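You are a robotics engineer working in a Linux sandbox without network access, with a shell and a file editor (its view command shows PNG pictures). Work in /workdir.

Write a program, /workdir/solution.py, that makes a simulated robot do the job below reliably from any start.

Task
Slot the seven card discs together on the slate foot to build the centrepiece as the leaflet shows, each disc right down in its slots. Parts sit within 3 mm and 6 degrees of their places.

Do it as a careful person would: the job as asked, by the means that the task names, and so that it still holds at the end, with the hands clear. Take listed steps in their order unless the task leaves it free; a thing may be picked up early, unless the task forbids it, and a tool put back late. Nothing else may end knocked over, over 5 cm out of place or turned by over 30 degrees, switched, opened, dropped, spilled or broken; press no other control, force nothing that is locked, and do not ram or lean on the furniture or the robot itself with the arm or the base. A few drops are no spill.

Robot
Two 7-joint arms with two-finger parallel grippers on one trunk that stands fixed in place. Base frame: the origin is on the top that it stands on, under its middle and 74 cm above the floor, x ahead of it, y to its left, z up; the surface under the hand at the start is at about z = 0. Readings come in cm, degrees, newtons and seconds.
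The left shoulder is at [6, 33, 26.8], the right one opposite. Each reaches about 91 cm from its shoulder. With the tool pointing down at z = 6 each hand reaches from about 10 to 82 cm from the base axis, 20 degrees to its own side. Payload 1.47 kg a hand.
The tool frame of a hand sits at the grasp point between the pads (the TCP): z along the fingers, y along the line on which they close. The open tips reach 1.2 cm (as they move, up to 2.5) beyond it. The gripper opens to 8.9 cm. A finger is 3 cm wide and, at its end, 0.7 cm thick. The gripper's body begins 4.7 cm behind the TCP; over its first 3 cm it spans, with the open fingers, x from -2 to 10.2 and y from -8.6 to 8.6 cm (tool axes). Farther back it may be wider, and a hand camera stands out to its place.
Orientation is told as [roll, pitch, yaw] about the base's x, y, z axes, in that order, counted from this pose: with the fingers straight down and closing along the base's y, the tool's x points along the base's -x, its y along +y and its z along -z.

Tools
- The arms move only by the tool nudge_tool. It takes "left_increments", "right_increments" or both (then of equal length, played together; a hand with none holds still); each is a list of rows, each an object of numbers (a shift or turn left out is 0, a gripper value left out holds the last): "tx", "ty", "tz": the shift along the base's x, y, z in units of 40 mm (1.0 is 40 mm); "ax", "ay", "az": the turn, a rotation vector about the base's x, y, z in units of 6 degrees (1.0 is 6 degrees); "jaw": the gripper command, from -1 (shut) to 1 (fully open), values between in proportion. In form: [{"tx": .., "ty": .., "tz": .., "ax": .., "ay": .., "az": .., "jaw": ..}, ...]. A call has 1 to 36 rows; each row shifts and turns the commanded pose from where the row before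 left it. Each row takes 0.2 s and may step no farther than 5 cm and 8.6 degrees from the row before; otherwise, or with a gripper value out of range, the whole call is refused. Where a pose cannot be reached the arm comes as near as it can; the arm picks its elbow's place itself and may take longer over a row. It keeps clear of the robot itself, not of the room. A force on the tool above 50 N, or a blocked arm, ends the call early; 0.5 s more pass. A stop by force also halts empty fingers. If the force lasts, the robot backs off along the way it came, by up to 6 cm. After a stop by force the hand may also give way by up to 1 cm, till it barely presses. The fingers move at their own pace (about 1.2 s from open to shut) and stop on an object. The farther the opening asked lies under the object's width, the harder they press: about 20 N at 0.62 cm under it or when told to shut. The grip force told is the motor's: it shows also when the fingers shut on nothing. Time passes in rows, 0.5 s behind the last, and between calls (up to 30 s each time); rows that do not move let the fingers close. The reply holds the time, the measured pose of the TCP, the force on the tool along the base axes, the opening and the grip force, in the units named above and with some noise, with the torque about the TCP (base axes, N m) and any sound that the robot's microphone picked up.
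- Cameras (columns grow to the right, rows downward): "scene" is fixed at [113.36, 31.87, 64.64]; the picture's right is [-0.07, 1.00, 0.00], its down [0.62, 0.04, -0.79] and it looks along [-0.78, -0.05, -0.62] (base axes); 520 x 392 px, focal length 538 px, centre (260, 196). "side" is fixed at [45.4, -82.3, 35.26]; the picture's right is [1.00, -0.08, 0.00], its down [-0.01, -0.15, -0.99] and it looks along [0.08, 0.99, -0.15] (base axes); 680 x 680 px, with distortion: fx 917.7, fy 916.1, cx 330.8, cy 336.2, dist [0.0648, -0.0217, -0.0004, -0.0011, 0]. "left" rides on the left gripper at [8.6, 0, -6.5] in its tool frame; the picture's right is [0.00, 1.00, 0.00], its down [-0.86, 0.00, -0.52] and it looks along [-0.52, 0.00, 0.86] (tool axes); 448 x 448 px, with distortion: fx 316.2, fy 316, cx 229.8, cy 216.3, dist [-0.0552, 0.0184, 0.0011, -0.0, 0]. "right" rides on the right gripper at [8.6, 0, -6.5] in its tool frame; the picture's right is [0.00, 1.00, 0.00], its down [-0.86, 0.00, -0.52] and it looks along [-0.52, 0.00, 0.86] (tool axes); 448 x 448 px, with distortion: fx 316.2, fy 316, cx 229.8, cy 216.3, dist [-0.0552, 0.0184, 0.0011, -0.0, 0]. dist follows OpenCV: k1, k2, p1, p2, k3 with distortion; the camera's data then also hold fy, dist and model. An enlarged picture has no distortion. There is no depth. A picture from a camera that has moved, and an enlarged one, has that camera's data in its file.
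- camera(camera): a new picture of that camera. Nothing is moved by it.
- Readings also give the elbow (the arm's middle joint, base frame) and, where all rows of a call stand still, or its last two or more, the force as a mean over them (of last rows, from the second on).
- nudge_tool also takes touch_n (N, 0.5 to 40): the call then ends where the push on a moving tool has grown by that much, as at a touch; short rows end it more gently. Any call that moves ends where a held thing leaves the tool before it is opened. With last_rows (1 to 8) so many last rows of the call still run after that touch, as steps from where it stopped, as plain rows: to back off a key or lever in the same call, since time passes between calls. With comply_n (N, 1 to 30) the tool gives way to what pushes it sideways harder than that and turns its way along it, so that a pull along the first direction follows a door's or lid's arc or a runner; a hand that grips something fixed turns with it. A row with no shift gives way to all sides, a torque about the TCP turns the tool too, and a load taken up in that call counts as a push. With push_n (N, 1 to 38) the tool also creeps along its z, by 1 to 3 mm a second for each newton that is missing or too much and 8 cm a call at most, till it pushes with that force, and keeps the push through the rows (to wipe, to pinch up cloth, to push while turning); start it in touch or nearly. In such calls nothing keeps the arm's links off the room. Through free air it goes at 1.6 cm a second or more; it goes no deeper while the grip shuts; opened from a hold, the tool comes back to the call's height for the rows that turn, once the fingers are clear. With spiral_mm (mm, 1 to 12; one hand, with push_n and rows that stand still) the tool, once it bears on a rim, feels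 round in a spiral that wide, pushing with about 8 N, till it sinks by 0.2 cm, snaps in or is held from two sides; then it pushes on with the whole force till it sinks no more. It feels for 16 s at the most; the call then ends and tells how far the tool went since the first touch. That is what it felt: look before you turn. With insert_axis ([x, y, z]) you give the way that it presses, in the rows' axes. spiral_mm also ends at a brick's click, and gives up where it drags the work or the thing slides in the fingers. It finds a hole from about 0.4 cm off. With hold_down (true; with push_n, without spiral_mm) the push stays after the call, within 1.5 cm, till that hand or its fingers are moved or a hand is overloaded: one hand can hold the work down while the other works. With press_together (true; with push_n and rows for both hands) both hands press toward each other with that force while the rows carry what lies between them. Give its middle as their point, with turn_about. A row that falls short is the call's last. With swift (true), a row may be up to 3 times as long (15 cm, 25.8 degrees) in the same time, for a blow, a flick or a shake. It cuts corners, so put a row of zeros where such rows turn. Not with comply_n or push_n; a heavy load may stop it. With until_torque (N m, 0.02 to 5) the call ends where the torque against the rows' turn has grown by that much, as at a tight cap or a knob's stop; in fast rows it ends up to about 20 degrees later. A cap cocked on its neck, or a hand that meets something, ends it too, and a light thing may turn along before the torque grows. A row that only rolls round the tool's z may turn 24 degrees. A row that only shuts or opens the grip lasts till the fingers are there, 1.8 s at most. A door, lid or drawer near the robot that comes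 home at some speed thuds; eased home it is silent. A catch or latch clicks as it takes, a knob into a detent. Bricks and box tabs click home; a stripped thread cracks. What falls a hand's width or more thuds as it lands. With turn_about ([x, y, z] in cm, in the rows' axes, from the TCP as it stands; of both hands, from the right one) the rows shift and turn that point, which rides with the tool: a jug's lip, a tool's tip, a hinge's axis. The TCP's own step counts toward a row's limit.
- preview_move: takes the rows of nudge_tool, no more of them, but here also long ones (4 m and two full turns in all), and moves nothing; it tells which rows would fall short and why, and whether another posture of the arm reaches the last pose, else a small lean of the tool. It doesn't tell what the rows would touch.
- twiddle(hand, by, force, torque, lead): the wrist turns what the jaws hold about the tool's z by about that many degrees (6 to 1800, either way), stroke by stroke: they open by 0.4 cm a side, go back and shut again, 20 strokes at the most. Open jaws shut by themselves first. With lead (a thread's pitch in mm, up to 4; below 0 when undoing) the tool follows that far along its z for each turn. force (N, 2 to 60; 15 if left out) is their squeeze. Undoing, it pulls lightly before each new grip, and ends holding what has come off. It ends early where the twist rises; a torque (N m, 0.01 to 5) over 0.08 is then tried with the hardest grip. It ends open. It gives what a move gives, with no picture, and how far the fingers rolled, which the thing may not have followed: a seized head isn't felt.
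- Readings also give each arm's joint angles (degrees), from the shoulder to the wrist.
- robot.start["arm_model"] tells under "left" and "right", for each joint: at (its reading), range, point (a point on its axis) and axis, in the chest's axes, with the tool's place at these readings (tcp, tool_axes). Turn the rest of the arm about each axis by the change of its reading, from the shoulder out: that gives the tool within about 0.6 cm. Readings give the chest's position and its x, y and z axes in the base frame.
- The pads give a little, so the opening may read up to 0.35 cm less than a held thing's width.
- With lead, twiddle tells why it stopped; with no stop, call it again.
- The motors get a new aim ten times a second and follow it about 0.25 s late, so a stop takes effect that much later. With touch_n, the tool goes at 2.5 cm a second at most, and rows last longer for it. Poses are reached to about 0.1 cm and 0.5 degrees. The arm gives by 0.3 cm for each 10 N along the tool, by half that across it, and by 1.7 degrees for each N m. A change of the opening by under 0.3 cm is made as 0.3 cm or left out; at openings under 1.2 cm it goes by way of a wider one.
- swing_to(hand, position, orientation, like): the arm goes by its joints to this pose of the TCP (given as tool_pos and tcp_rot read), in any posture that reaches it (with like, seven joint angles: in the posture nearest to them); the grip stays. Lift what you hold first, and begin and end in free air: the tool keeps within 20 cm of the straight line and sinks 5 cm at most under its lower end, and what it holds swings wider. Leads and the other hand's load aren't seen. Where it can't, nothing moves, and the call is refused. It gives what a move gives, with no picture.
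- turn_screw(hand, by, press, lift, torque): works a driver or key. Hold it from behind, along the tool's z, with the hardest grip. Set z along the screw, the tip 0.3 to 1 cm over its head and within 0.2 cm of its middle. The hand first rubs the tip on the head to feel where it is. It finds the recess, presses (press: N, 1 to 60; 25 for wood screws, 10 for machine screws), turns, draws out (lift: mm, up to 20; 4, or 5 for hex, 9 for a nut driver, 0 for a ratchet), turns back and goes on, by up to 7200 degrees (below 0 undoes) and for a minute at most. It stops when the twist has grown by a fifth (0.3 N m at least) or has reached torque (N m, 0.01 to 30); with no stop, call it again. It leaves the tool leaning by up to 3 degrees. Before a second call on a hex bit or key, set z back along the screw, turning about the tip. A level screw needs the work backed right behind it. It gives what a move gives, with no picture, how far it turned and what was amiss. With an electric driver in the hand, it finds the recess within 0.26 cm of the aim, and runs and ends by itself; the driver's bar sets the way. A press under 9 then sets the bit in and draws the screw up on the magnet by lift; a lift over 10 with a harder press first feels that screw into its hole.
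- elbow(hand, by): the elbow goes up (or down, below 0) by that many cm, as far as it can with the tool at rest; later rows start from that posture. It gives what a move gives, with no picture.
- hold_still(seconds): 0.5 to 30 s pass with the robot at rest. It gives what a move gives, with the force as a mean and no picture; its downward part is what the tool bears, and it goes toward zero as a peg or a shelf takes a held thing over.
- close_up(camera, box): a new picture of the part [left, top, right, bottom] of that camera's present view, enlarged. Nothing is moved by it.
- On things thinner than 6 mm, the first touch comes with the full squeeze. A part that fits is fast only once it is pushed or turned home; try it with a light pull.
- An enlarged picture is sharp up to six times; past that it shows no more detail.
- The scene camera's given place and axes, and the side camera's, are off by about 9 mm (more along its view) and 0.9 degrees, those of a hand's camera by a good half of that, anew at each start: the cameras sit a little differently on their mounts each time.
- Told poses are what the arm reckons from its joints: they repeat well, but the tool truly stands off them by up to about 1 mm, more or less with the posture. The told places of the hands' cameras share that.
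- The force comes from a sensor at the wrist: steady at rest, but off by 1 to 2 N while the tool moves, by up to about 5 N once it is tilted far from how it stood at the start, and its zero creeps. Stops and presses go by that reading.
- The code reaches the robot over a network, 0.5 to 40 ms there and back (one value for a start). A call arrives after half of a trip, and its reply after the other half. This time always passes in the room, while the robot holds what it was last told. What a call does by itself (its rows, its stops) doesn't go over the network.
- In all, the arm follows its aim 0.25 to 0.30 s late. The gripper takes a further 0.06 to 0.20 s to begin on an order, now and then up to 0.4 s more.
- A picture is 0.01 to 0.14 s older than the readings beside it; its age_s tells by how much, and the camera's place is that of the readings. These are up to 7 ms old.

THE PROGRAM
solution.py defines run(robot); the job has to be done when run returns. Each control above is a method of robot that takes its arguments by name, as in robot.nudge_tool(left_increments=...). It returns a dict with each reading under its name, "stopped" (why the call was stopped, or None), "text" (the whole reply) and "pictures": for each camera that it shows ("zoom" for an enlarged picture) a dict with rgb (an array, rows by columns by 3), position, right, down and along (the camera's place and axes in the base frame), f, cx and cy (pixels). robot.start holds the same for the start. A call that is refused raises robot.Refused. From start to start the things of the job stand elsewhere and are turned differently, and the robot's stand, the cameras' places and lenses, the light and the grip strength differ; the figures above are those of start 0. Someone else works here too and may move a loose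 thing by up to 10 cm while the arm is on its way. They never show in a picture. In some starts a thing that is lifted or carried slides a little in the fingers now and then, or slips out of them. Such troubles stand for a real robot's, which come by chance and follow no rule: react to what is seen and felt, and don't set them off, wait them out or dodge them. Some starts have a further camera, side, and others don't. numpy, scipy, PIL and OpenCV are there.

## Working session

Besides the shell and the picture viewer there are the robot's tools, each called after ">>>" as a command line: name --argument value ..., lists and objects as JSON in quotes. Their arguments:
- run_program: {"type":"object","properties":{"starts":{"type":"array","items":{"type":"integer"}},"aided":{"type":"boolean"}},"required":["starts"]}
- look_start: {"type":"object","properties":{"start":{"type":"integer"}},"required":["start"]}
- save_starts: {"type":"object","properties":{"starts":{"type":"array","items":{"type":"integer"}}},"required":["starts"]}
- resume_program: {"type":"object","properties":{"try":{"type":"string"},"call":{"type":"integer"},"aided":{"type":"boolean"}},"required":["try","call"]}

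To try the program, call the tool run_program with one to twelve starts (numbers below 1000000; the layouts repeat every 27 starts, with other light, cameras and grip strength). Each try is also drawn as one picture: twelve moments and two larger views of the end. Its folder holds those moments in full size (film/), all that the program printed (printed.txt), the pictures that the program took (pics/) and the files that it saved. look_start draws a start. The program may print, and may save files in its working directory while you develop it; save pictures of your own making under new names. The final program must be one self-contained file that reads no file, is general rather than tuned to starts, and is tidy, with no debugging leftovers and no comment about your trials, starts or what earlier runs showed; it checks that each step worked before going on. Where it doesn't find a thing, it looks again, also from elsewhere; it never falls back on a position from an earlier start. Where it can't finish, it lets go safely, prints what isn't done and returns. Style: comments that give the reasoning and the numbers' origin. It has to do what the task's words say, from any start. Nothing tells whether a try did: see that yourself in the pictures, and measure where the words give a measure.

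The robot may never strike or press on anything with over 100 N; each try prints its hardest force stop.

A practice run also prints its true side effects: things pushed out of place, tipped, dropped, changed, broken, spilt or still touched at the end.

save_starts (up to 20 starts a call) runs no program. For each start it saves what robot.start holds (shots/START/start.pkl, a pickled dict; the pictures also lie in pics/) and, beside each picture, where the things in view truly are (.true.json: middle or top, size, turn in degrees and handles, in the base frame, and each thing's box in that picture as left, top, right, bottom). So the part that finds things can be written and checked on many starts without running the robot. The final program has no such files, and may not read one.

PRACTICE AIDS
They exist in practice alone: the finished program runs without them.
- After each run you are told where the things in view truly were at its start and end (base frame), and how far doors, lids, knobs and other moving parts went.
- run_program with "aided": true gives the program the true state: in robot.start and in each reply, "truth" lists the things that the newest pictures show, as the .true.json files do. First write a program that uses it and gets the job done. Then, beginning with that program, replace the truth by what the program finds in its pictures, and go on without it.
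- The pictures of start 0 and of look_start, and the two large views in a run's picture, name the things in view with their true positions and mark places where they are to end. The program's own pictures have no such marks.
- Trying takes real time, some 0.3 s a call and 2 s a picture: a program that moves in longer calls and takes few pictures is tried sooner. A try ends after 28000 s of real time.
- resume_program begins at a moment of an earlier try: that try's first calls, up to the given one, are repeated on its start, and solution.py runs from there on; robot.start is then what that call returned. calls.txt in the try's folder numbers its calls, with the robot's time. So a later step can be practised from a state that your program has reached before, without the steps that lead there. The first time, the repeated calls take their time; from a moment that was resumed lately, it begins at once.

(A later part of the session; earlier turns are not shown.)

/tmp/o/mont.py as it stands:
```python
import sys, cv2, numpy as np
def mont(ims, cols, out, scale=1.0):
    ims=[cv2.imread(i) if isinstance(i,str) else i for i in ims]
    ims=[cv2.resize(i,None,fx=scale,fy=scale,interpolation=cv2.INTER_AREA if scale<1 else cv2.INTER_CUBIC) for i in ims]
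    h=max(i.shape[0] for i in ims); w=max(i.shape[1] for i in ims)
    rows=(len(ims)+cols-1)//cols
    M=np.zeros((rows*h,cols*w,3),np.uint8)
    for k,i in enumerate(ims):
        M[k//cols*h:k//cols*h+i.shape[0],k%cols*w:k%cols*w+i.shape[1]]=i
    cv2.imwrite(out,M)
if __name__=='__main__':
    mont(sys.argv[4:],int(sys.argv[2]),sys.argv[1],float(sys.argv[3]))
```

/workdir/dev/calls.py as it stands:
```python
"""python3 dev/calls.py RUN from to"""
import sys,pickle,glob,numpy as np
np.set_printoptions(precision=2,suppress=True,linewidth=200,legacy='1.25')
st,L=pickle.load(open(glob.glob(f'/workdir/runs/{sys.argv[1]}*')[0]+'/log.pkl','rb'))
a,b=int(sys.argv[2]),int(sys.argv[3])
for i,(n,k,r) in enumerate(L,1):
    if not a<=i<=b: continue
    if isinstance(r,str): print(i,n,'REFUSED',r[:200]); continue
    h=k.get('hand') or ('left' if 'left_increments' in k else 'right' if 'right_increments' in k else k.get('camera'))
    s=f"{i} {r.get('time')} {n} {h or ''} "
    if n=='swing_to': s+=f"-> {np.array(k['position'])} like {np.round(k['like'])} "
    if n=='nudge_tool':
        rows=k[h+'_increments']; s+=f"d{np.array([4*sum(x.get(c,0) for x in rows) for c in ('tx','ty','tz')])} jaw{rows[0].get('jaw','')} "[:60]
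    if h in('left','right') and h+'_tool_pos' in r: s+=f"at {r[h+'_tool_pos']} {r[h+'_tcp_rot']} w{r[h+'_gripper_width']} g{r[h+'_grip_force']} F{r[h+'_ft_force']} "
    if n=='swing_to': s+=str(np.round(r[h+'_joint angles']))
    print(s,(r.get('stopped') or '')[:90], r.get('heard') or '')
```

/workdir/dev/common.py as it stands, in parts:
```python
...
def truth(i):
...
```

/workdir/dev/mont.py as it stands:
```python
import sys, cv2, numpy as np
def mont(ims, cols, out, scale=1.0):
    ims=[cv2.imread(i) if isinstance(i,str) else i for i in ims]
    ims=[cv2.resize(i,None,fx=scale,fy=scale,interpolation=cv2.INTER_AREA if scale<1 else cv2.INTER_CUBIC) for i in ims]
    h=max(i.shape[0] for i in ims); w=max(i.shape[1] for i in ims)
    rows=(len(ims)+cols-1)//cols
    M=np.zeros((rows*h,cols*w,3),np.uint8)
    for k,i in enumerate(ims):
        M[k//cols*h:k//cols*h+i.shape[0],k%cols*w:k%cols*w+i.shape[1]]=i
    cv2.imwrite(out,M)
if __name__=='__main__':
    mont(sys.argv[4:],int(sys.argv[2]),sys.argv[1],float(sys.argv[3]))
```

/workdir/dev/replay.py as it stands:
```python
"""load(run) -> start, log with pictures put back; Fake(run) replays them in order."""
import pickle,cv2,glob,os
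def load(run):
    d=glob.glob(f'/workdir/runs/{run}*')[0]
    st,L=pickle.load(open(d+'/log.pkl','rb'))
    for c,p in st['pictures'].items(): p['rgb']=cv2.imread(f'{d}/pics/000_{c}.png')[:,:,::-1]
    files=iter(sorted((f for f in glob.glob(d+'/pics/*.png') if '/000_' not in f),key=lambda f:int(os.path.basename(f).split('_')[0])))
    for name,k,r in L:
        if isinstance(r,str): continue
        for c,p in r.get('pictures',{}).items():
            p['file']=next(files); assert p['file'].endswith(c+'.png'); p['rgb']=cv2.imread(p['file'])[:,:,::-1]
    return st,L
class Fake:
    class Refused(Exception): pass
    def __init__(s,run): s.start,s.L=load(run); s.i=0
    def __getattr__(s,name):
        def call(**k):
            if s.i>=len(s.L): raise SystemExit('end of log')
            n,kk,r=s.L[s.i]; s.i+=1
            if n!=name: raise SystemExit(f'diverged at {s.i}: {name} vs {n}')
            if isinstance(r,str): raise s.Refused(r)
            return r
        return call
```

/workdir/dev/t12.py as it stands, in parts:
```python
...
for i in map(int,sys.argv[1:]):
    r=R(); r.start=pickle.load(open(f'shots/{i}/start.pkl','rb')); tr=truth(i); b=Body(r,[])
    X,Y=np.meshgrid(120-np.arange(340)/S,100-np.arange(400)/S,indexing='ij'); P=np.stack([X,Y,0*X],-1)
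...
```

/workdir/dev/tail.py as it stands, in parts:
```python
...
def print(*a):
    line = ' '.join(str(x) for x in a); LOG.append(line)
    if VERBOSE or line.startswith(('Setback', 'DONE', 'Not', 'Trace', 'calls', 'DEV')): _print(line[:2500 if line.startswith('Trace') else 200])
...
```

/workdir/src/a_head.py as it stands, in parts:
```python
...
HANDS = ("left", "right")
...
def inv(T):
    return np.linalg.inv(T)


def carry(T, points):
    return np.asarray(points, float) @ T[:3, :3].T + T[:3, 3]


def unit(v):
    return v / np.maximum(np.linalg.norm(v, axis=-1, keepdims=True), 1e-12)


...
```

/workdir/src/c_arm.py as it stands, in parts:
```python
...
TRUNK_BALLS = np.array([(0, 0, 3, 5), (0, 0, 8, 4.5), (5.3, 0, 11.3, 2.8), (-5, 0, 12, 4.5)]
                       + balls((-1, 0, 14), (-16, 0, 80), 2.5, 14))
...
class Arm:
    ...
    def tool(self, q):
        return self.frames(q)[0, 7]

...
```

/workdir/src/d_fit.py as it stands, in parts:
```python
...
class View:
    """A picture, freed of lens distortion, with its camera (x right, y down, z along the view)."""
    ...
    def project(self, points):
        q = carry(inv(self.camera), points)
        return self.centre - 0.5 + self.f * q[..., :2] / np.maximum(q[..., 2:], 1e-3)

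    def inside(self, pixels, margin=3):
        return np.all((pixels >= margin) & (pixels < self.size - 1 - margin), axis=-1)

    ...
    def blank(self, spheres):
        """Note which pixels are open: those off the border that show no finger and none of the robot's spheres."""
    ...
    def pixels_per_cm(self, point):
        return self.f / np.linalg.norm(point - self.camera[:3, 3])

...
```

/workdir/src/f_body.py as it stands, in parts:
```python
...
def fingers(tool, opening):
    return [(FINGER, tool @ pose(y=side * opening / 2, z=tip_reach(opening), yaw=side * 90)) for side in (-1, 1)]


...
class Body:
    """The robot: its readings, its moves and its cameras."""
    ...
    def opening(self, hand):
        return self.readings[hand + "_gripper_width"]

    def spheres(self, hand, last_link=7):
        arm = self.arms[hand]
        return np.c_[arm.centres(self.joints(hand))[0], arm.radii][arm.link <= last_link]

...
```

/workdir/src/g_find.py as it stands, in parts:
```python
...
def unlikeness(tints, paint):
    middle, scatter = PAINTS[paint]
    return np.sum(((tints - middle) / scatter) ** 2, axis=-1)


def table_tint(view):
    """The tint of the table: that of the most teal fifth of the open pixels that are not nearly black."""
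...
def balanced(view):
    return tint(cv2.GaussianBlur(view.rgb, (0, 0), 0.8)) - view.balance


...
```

```bash
cd /workdir; ls runs/018_start1 runs/018_start1/film runs/018_start1/pics; cat runs/018_start1/full.txt | head -60; python3 dev/calls.py 018_start1 1 60
```

```text
runs/018_start1:
calls.txt
film
film.png
full.txt
log.pkl
pics
printed.txt
solution.py

runs/018_start1/film:
00_0s.png
01_6s.png
02_13s.png
03_13s.png
04_14s.png
05_21s.png
06_28s.png
07_37s.png
08_43s.png
09_43s.png
10_45s.png
11_50s.png

runs/018_start1/pics:
000_left.json
000_left.png
000_right.json
000_right.png
000_scene.json
000_scene.png
000_side.json
000_side.png
007_scene.json
007_scene.png
012_left.json
012_left.png
013_zoom.json
013_zoom.png
018_right.json
018_right.png
019_zoom.json
019_zoom.png
023_left.json
023_left.png
024_zoom.json
024_zoom.png
028_scene.json
028_scene.png
031_right.json
031_right.png
032_zoom.json
032_zoom.png
find foot 0 0.31 0.04 [ 21.  -26.5] 105
   seen 1.13 [ 21. -26.] 108
[0] locate foot [ 21.37 -26.28  -0.78] [111.2   0.    0. ] support [0.94] 510 
   parts [0.94, 0.93]
find rack for 4 0 0.9 0.43 [  4.  -15.5] 132
   seen 0.64 [  2.5 -16. ] 130
[1] locate rack for 4 [  2.81 -16.16  -0.55] [129.4   0.    0. ] support [0.75] 1112 
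   parts [0.44, 0.79, 0.76, 0.8, 0.86]
   card [0.4  0.65 0.15] [140, 99, 84, 1] [103, 103, 150, 183]
   card [0.34 0.12 0.15] [27, 1, 43, 36] [214, 214, 115, 161]
   card [ 0.64  0.11 -0.18] [1, 45, 153, 47] [220, 220, 100, 156]
   card [ 0.09  0.34 -0.04] [127, 43, 1, 45] [112, 112, 226, 195]
find rack for 3 0 0.57 0.37 [29.5 -6. ] 58
   seen 0.22 [31.5 -8. ] 63
[2] locate rack for 3 [31.74 -8.79 -0.69] [56.9  0.   0. ] support [0.38] 850 
   parts [0.64, 0.32, 0.25, 0.41]
find rack for 3 1 0.53 0.52 [29. -1.] 150
   STOPPED 21 swing_to stopped (left hand): the force on the tool passed its limit at 58 N (the readings are from after the stop); the commanded pose is now the measured one
Setback: the left arm was stopped on its way: stopped (left hand): the force on the tool passed its limit at 58 N (the readings are from after the stop); the commanded pose is now the measured one
DEV at call 21 45.0
find rack for 3 0 0.22 0.11 [ 33.5 -35.5] 152
   seen 0.57 [ 33.5 -36. ] 155
[3] locate rack for 3 [ 33.04 -35.81  -0.48] [153.3   0.    0. ] support [0.72] 909 
   parts [0.29, 0.84, 0.82, 0.85]
   card [ 0.64  0.15 -0.37] [3, 47, 148, 43] [189, 189, 136, 158]
   card [ 0.2   0.39 -0.19] [100, 38, 12, 25] [102, 102, 200, 179]
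   card [0.29 0.19 0.  ] [41, 5, 28, 31] [235, 235, 146, 186]
find leaflet 0 0.43 0.17 [44. -9.] -35
===== pink 49.5
Traceback (most recent call last):
  File "solution.py", line 2103, in run
    _run(rec)
    ~~~~^^^^^
  File "solution.py", line 2043, in run
    Job(robot).build()
    ~~~~~~~~~~~~~~~~^^
  File "solution.py", line 2032, in build
    while self.step():
          ~~~~~~~~~^^
  File "solution.py", line 2013, in step
    self.fetch()
    ~~~~~~~~~~^^
  File "solution.py", line 1806, in fetch
    thing, hold, stroke = self.choose(routes)
                          ~~~~~~~~~~~^^^^^^^^
  File "solution.py", line 1778, in choose
    for (penalty, place), hand in itertools.product(grips(T), HANDS):
                                  ~~~~~~~~~~~~~~~~~^^^^^^^^^^^^^^^^^
  File "solution.py", line 1414, in grips
    for (penalty, place), spin in itertools.product(BY_FACES + BY_RIM + LYING * (abs(T[2, 1]) > 0.9999), SPINS):
                                                                        ~~~~~~^~~~~~~~~~~~~~~~~~~~~~~~~
TypeError: can't multiply sequence by non-int of type 'numpy.bool'

calls 26 cpu 13
1 5.8 nudge_tool left d[ 0.    0.   12.45] jaw at [46.07, -4.5, 38.02] [0.0, 0.0, -0.1] w8.89 g0.2 F[0.0, 0.2, 0.1]   
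2 7.5 nudge_tool left d[0 0 0] jaw-0.5955056179775281 at [46.05, -4.52, 38.03] [0.0, 0.0, -0.1] w1.8 g0.1 F[0.0, 0.2, 0.1]   
3 12.6 nudge_tool right d[ 0.    0.   11.22] jaw at [42.89, -47.57, 37.99] [0.1, 0.0, -0.1] w8.89 g0.0 F[-0.2, 0.1, -0.1]   
4 14.3 nudge_tool right d[0 0 0] jaw-0.5955056179775281 at [42.89, -47.58, 37.99] [0.1, 0.0, -0.1] w1.8 g0.2 F[-0.1, 0.0, -0.2]   
5 None camera scene   
6 19.0 swing_to right -> [ 41.04 -43.81  40.36] like [ 15. -20. -30. 105.   0.  95.   0.] at [41.1, -43.8, 40.32] [-10.0, -2.5, 166.9] w1.8 g0.1 F[0.4, -0.2, -0.2] [ 13. -20. -29. 105.   1.  95.  -1.]  
7 21.0 swing_to left -> [ 12.51 -18.01  38.  ] like [  48.   11.   40.   81.   -7.   90. -138.] at [12.67, -17.94, 37.98] [0.1, 0.2, -45.0] w1.8 g0.2 F[-0.2, -0.1, -0.2] [  49.   11.   39.   81.   -7.   90. -138.]  
8 22.0 hold_still    
9 None camera left   
10 None close_up left   
11 28.1 swing_to left -> [37.14 15.03 42.14] like [ 30. -20.   0. 105.   0.  95.   0.] at [37.12, 15.0, 42.13] [-0.2, 0.1, 150.0] w1.8 g0.1 F[0.1, -0.2, 0.0] [ 29. -20.   1. 105.   0.  95.  -0.]  
12 30.6 swing_to right -> [12.85 -7.39 38.  ] like [ 57. -41.  11. 126.   7.  95.  24.] at [12.86, -7.41, 37.97] [-0.2, 0.2, -137.5] w1.8 g0.1 F[0.0, 0.0, -0.2] [ 56. -41.  11. 126.   8.  94.  22.]  
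13 31.7 hold_still    
14 None camera right   
15 None close_up right   
16 36.7 swing_to left -> [ 39.62 -12.45  38.  ] like [54. 21. -0. 64.  0. 95. 21.] at [39.66, -12.39, 38.02] [0.0, -0.1, 147.5] w1.8 g0.0 F[0.4, -0.1, -0.1] [52. 21.  1. 64. -0. 95. 21.]  
17 37.7 hold_still    
18 None camera left   
19 None close_up left   
20 43.0 swing_to left -> [27.44  4.09 57.99] like [ 41.   1.  13.  53.  -0. 127.  21.] at [27.43, 4.06, 57.93] [-0.1, -0.3, 147.6] w1.8 g0.0 F[0.1, 0.2, -0.3] [ 51.   1.   3.  53.   0. 127.  21.]  
21 45.0 swing_to left -> [41.96 33.01 42.14] like [ -0. -20.   0. 105.   0.  95.   0.] at [41.81, 26.82, 45.0] [-3.6, 3.1, 168.8] w1.8 g0.0 F[-0.5, -0.5, -0.5] [  7. -20.   4. 101.  -2.  96.  -1.] stopped (left hand): the force on the tool passed its limit at 58 N (the readings are from 
22 None camera scene   
23 48.5 swing_to right -> [ 43.62 -29.05  38.  ] like [  8. -18.  -2. 111.  -1.  88. -26.] at [43.54, -29.0, 38.0] [0.1, -0.1, -147.2] w1.8 g0.0 F[-0.4, -0.1, -0.3] [  8. -19.  -2. 111.  -1.  88. -26.]  
24 49.5 hold_still    
25 None camera right   
26 None close_up right   
```

```bash
cd /workdir; python3 dev/mont.py view/m.jpg 3 1.2 runs/018_start1/film/09_43s.png runs/018_start1/film/10_45s.png runs/018_start1/pics/028_scene.png runs/018_start1/pics/000_side.png runs/018_start1/pics/000_left.png runs/018_start1/pics/023_left.png; cat runs/018_start1/pics/000_scene.json runs/018_start1/pics/000_side.json; cat runs/018_start1/printed.txt | tail -20
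```

```text
{"position": [-13.14, -5.41, 77.08], "right": [-0.884, -0.4676, 0.0], "down": [-0.4344, 0.8212, -0.3701], "along": [0.1731, -0.3272, -0.929], "f": 200.3, "cx": 260.0, "cy": 196.0, "age_s": 0.118}{"position": [-42.46, 6.1, 48.24], "right": [-0.4679, -0.8838, 0.0], "down": [-0.3959, 0.2096, -0.8941], "along": [0.7902, -0.4184, -0.4479], "f": 715.7, "cx": 330.8, "cy": 336.2, "fy": 714.5, "dist": [0.0648, -0.0217, -0.0004, -0.0011, 0], "model": "radial", "age_s": 0.126}    Job(robot).build()
    ~~~~~~~~~~~~~~~~^^
  File "solution.py", line 2032, in build
    while self.step():
          ~~~~~~~~~^^
  File "solution.py", line 2013, in step
    self.fetch()
    ~~~~~~~~~~^^
  File "solution.py", line 1806, in fetch
    thing, hold, stroke = self.choose(routes)
                          ~~~~~~~~~~~^^^^^^^^
  File "solution.py", line 1778, in choose
    for (penalty, place), hand in itertools.product(grips(T), HANDS):
                                  ~~~~~~~~~~~~~~~~~^^^^^^^^^^^^^^^^^
  File "solution.py", line 1414, in grips
    for (penalty, place), spin in itertools.product(BY_FACES + BY_RIM + LYING * (abs(T[2, 1]) > 0.9999), SPINS):
                                                                        ~~~~~~^~~~~~~~~~~~~~~~~~~~~~~~~
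TypeError: can't multiply sequence by non-int of type 'numpy.bool'

calls 26 cpu 13
```

View /workdir/view/m.jpg

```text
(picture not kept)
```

```bash
cd /workdir; cat > dev/t13.py <<'E'
import glob
for f in sorted(glob.glob('/workdir/src/*.py'))+['/workdir/dev/common.py','/workdir/dev/replay.py']: exec(open(f).read())
st,L=load('018_start1')
p=L[21][2]['pictures']['scene']; v=View(p)
for px in [(60,150),(57,250),(54,380),(215,108),(238,108),(345,390)]:
    r=v.camera[:3,:3]@np.r_[(np.array(px)-v.centre)/v.f,1]; e=v.camera[:3,3]; print(px, e+r*(-e[2]/r[2]))
class R: pass
r=R(); r.start=st; b=Body(r,[]); b.readings.update(L[20][2]); print(b.spheres('left')[-9:])
im=cv2.resize(v.rgb[:,:,::-1],None,fx=3,fy=3)
for s in b.spheres('left')[-9:]: cv2.circle(im,np.rint(v.project(s[:3])*3).astype(int),int(3*s[3]*v.pixels_per_cm(s[:3])),(0,0,255),1)
for px in [(60,150),(57,250),(54,380)]: cv2.circle(im,(px[0]*3,px[1]*3),4,(255,0,0),-1)
cv2.imwrite('view/m.jpg',im)
E
python3 dev/t13.py
```

```text
(60, 150) [92.39  -9.874  0.   ]
(57, 250) [58.185 22.173  0.   ]
(54, 380) [28.368 49.753  0.   ]
(215, 108) [ 43.436 -64.031   0.   ]
(238, 108) [ 33.227 -69.43    0.   ]
(345, 390) [-50.415  10.754   0.   ]
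[[40.88  24.396 53.811  3.8  ]
 [41.642 28.314 54.06   3.8  ]
 [40.932 26.101 58.918  4.5  ]
 [50.854 24.544 53.07   2.3  ]
 [47.039 25.114 55.758  1.5  ]
 [36.526 27.165 55.672  2.5  ]
 [40.199 19.666 49.21   2.2  ]
 [42.887 33.48  50.091  2.2  ]
 [42.049 26.964 41.977  4.2  ]]
```

View /workdir/view/m.jpg

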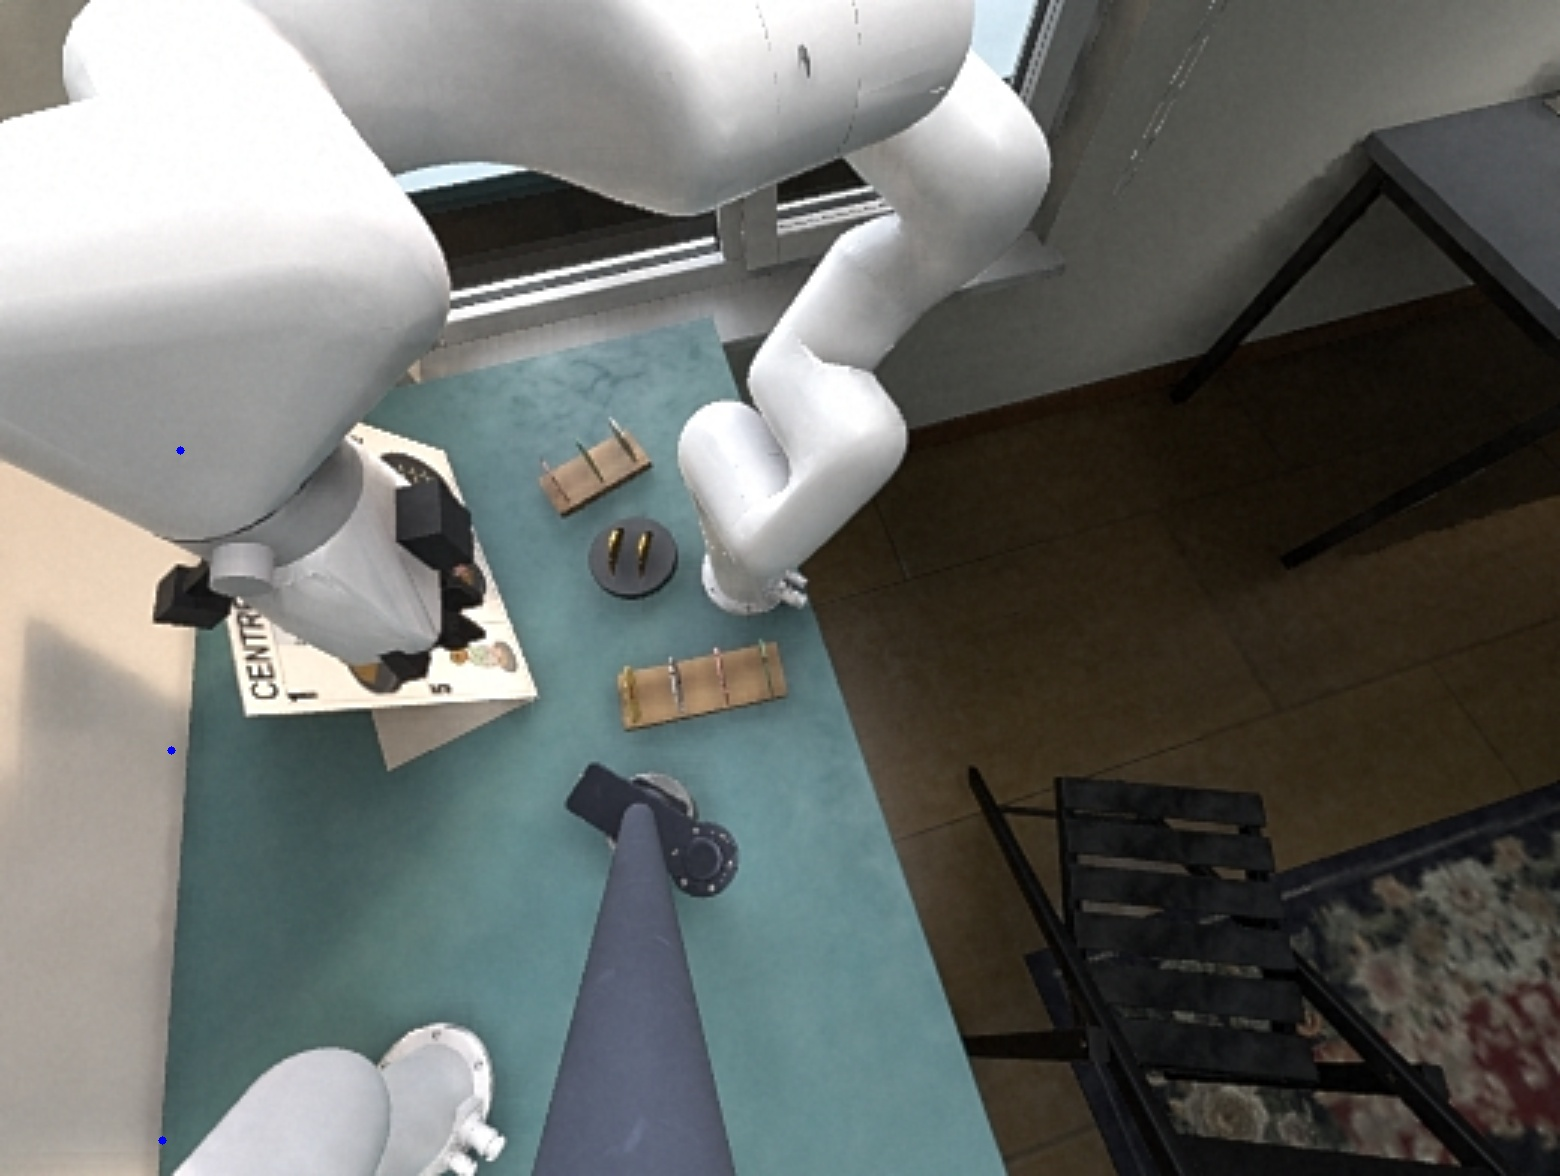

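```bash
cd /workdir; cat > dev/t14.py <<'E'
import glob
for f in sorted(glob.glob('/workdir/src/*.py'))+['/workdir/dev/common.py']: exec(open(f).read())
class R: pass
ims=[]; S=1.6
def px(xy): return (np.array([ -np.asarray(xy)[...,1]+125, 140-np.asarray(xy)[...,0]]).T*S).astype(np.int32)
def table_points(view):
    like=unlikeness(balanced(view),'table')<6.8
    bare=cv2.erode(like.astype(np.uint8)*view.open,np.ones((7,7)))
    n,lab,st,_=cv2.connectedComponentsWithStats(bare)
    rows,cols=np.nonzero((st[lab,4]>150)&(lab>0))
    rays=unit(np.c_[(np.c_[cols,rows]-view.centre)/view.f,np.ones(len(rows))]@view.camera[:3,:3].T)
    rays=rays[rays[:,2]<-0.3][::7]; eye=view.camera[:3,3]
    return (eye-rays*eye[2]/rays[:,2:])[:,:2]
for i in map(int,sys.argv[1:]):
    r=R(); r.start=pickle.load(open(f'shots/{i}/start.pkl','rb')); tr=truth(i); b=Body(r,[])
    X,Y=np.meshgrid(140-np.arange(380)/S,125-np.arange(400)/S,indexing='ij'); P=np.stack([X,Y,0*X],-1)
    im=np.zeros((380,400,3),np.uint8); pts=[]
    for c in ('left','right','scene'):
        v=b.lenses[c]; p=v.project(P).astype(np.float32); ok=v.inside(p)&(carry(inv(v.camera),P)[...,2]>0)
        w=cv2.remap(v.rgb[:,:,::-1],p[...,0],p[...,1],cv2.INTER_LINEAR); im[ok]=w[ok]
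    for c,v in b.lenses.items():
        if c in HANDS: v.in_front=fingers(b.tool(c),b.opening(c))
        v.blank(np.vstack([TRUNK_BALLS,*[b.spheres(h,4 if h==c else 7) for h in HANDS]])); v.balance=table_tint(v)
        q=table_points(v)
        if len(q)>3: cv2.polylines(im,[px(q[ConvexHull(q).vertices])],True,{'scene':(0,255,0),'side':(255,128,0)}.get(c,(255,255,255)),1)
    for h in HANDS:
        cv2.circle(im,px(b.arms[h].shoulder[:2]),int(13*S),(0,255,255),1)
    if 'leaflet' in tr: cv2.polylines(im,[px(carry(tr['leaflet'],[(-21,-9.6,0),(0,-9.6,0),(0,-20,0),(0,-9.6,0),(21,-9.6,0),(21,9.6,0),(-21,9.6,0)])[:,:2])],True,(0,0,255),1)
    for k in (3,4,'foot'):
        if k in tr: cv2.circle(im,px(tr[k][:2,3]),8,(255,0,255),2)
    cv2.putText(im,str(i),(5,25),0,1,(0,0,255),2); ims.append(im)
mont(ims,5,'view/m.jpg',1.0)
E
python3 dev/t14.py $(seq 0 14); cp view/m.jpg view/m1.jpg;  python3 dev/t14.py $(seq 15 29)
```

```text
(no output)
```

View /workdir/view/m1.jpg

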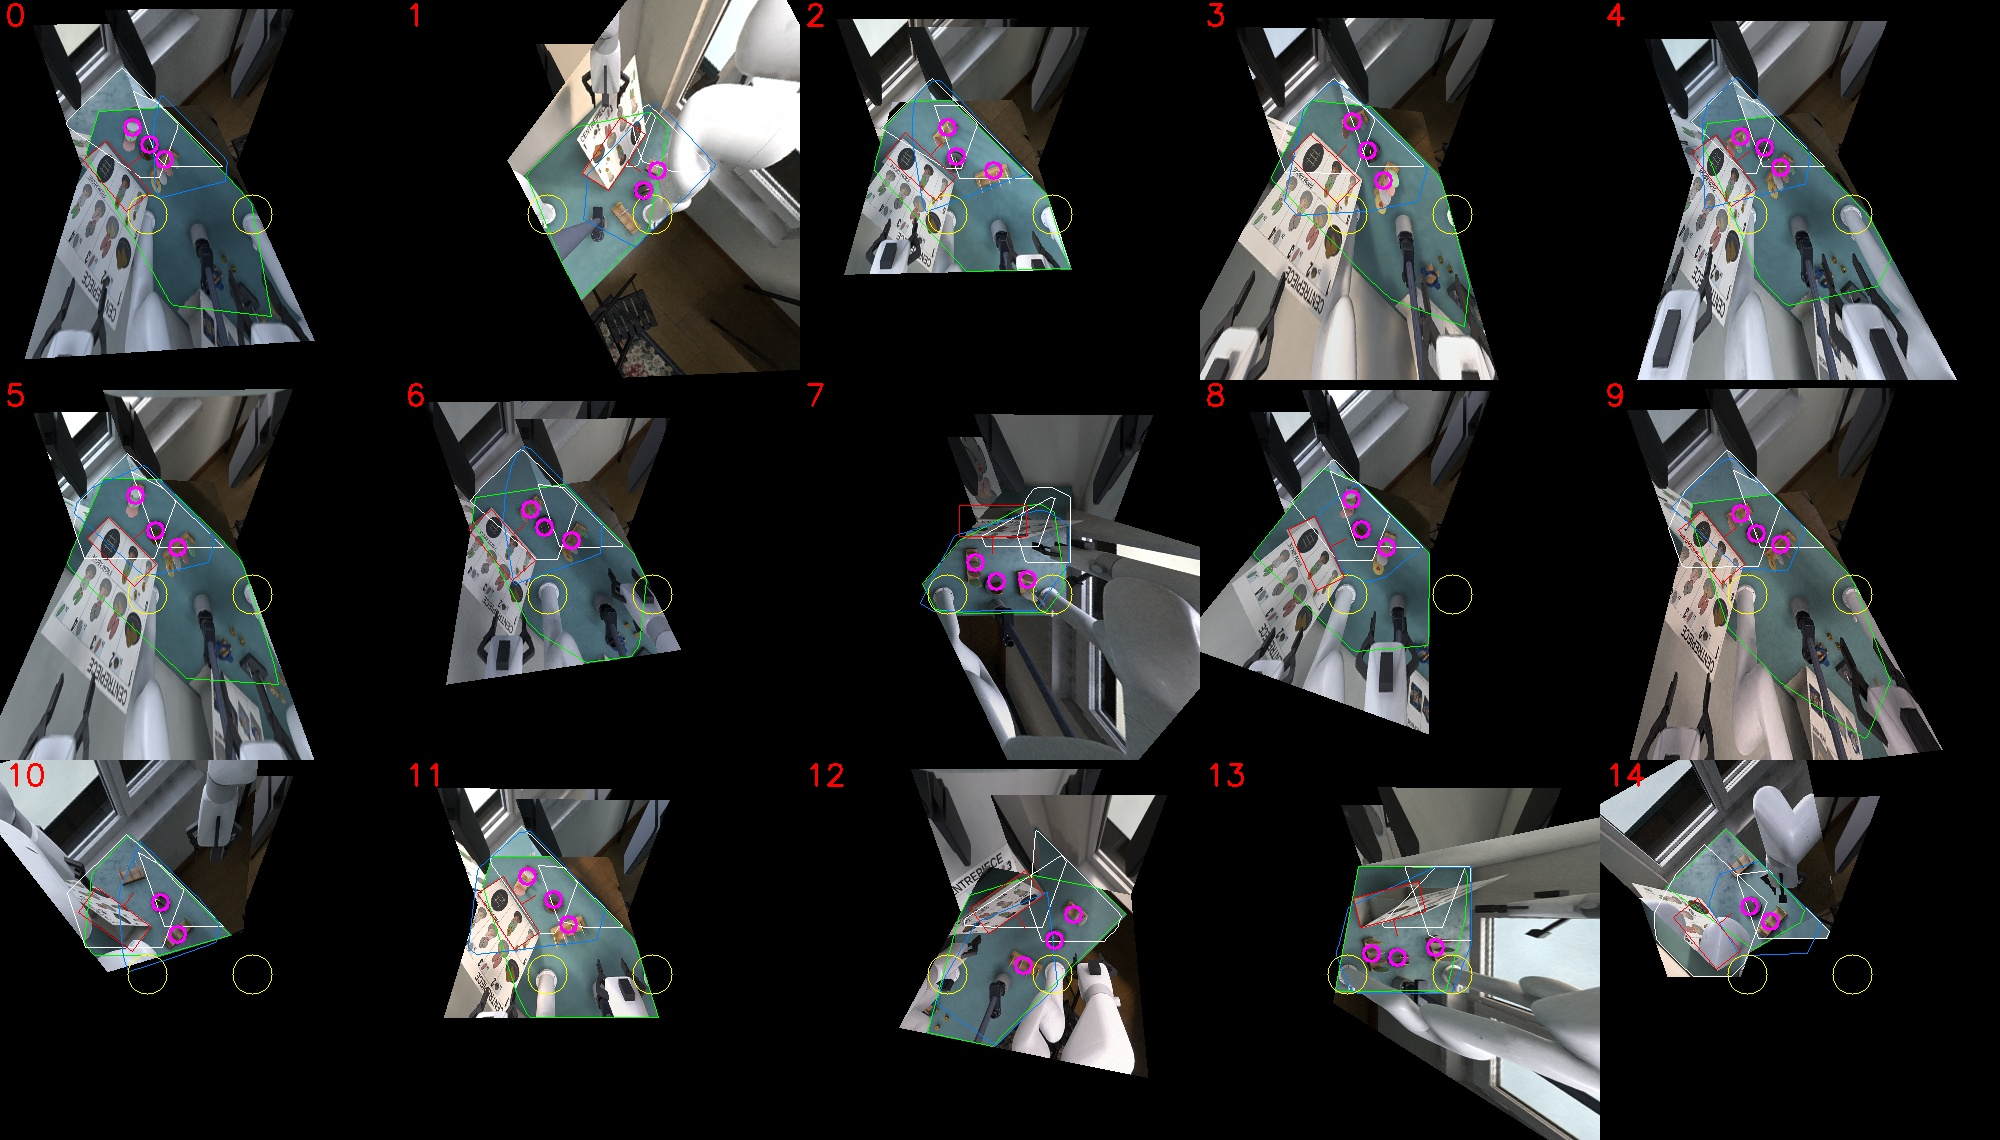

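View /workdir/view/m.jpg

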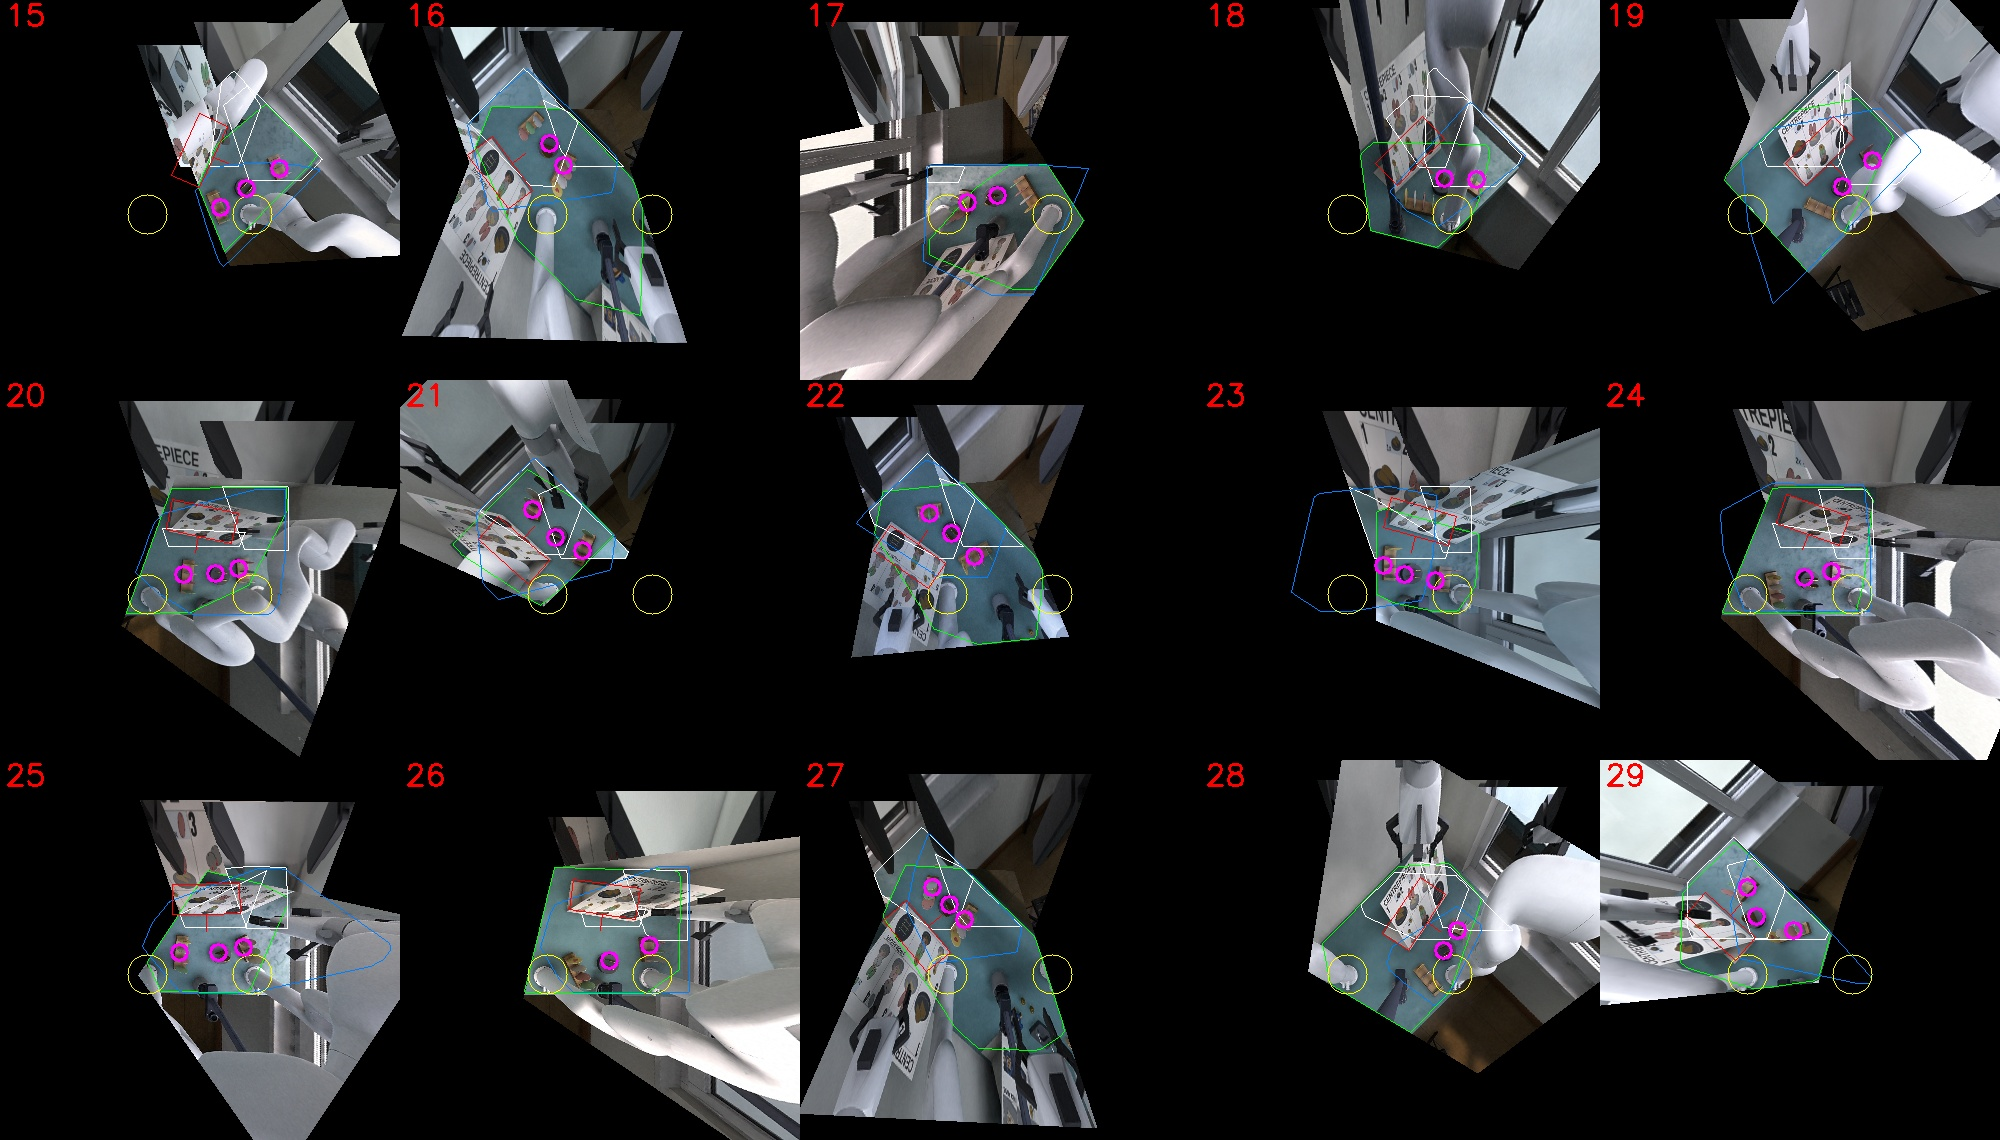

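```bash
cd /workdir; cat > dev/t15.py <<'E'
import glob
for f in sorted(glob.glob('/workdir/src/*.py'))+['/workdir/dev/common.py']: exec(open(f).read())
ims=[]
for i in range(40):
    st=pickle.load(open(f'shots/{i}/start.pkl','rb')); V={c:View(p) for c,p in st['pictures'].items()}
    for a in V:
        for b in ('scene','side'):
            if a!=b and b in V:
                P=V[b].camera[:3,3]; p=V[a].project(P)
                if carry(inv(V[a].camera),P)[2]>5 and V[a].inside(p,10):
                    im=V[a].rgb[:,:,::-1].copy(); cv2.circle(im,np.rint(p).astype(int),25,(0,0,255),1); cv2.putText(im,f'{i} {a} sees {b}',(5,20),0,0.6,(0,0,255),2); ims.append(cv2.resize(im,(440,400)))
print(len(ims)); mont(ims[:12],4,'view/m.jpg',1.0)
E
python3 dev/t15.py
```

```text
1
```

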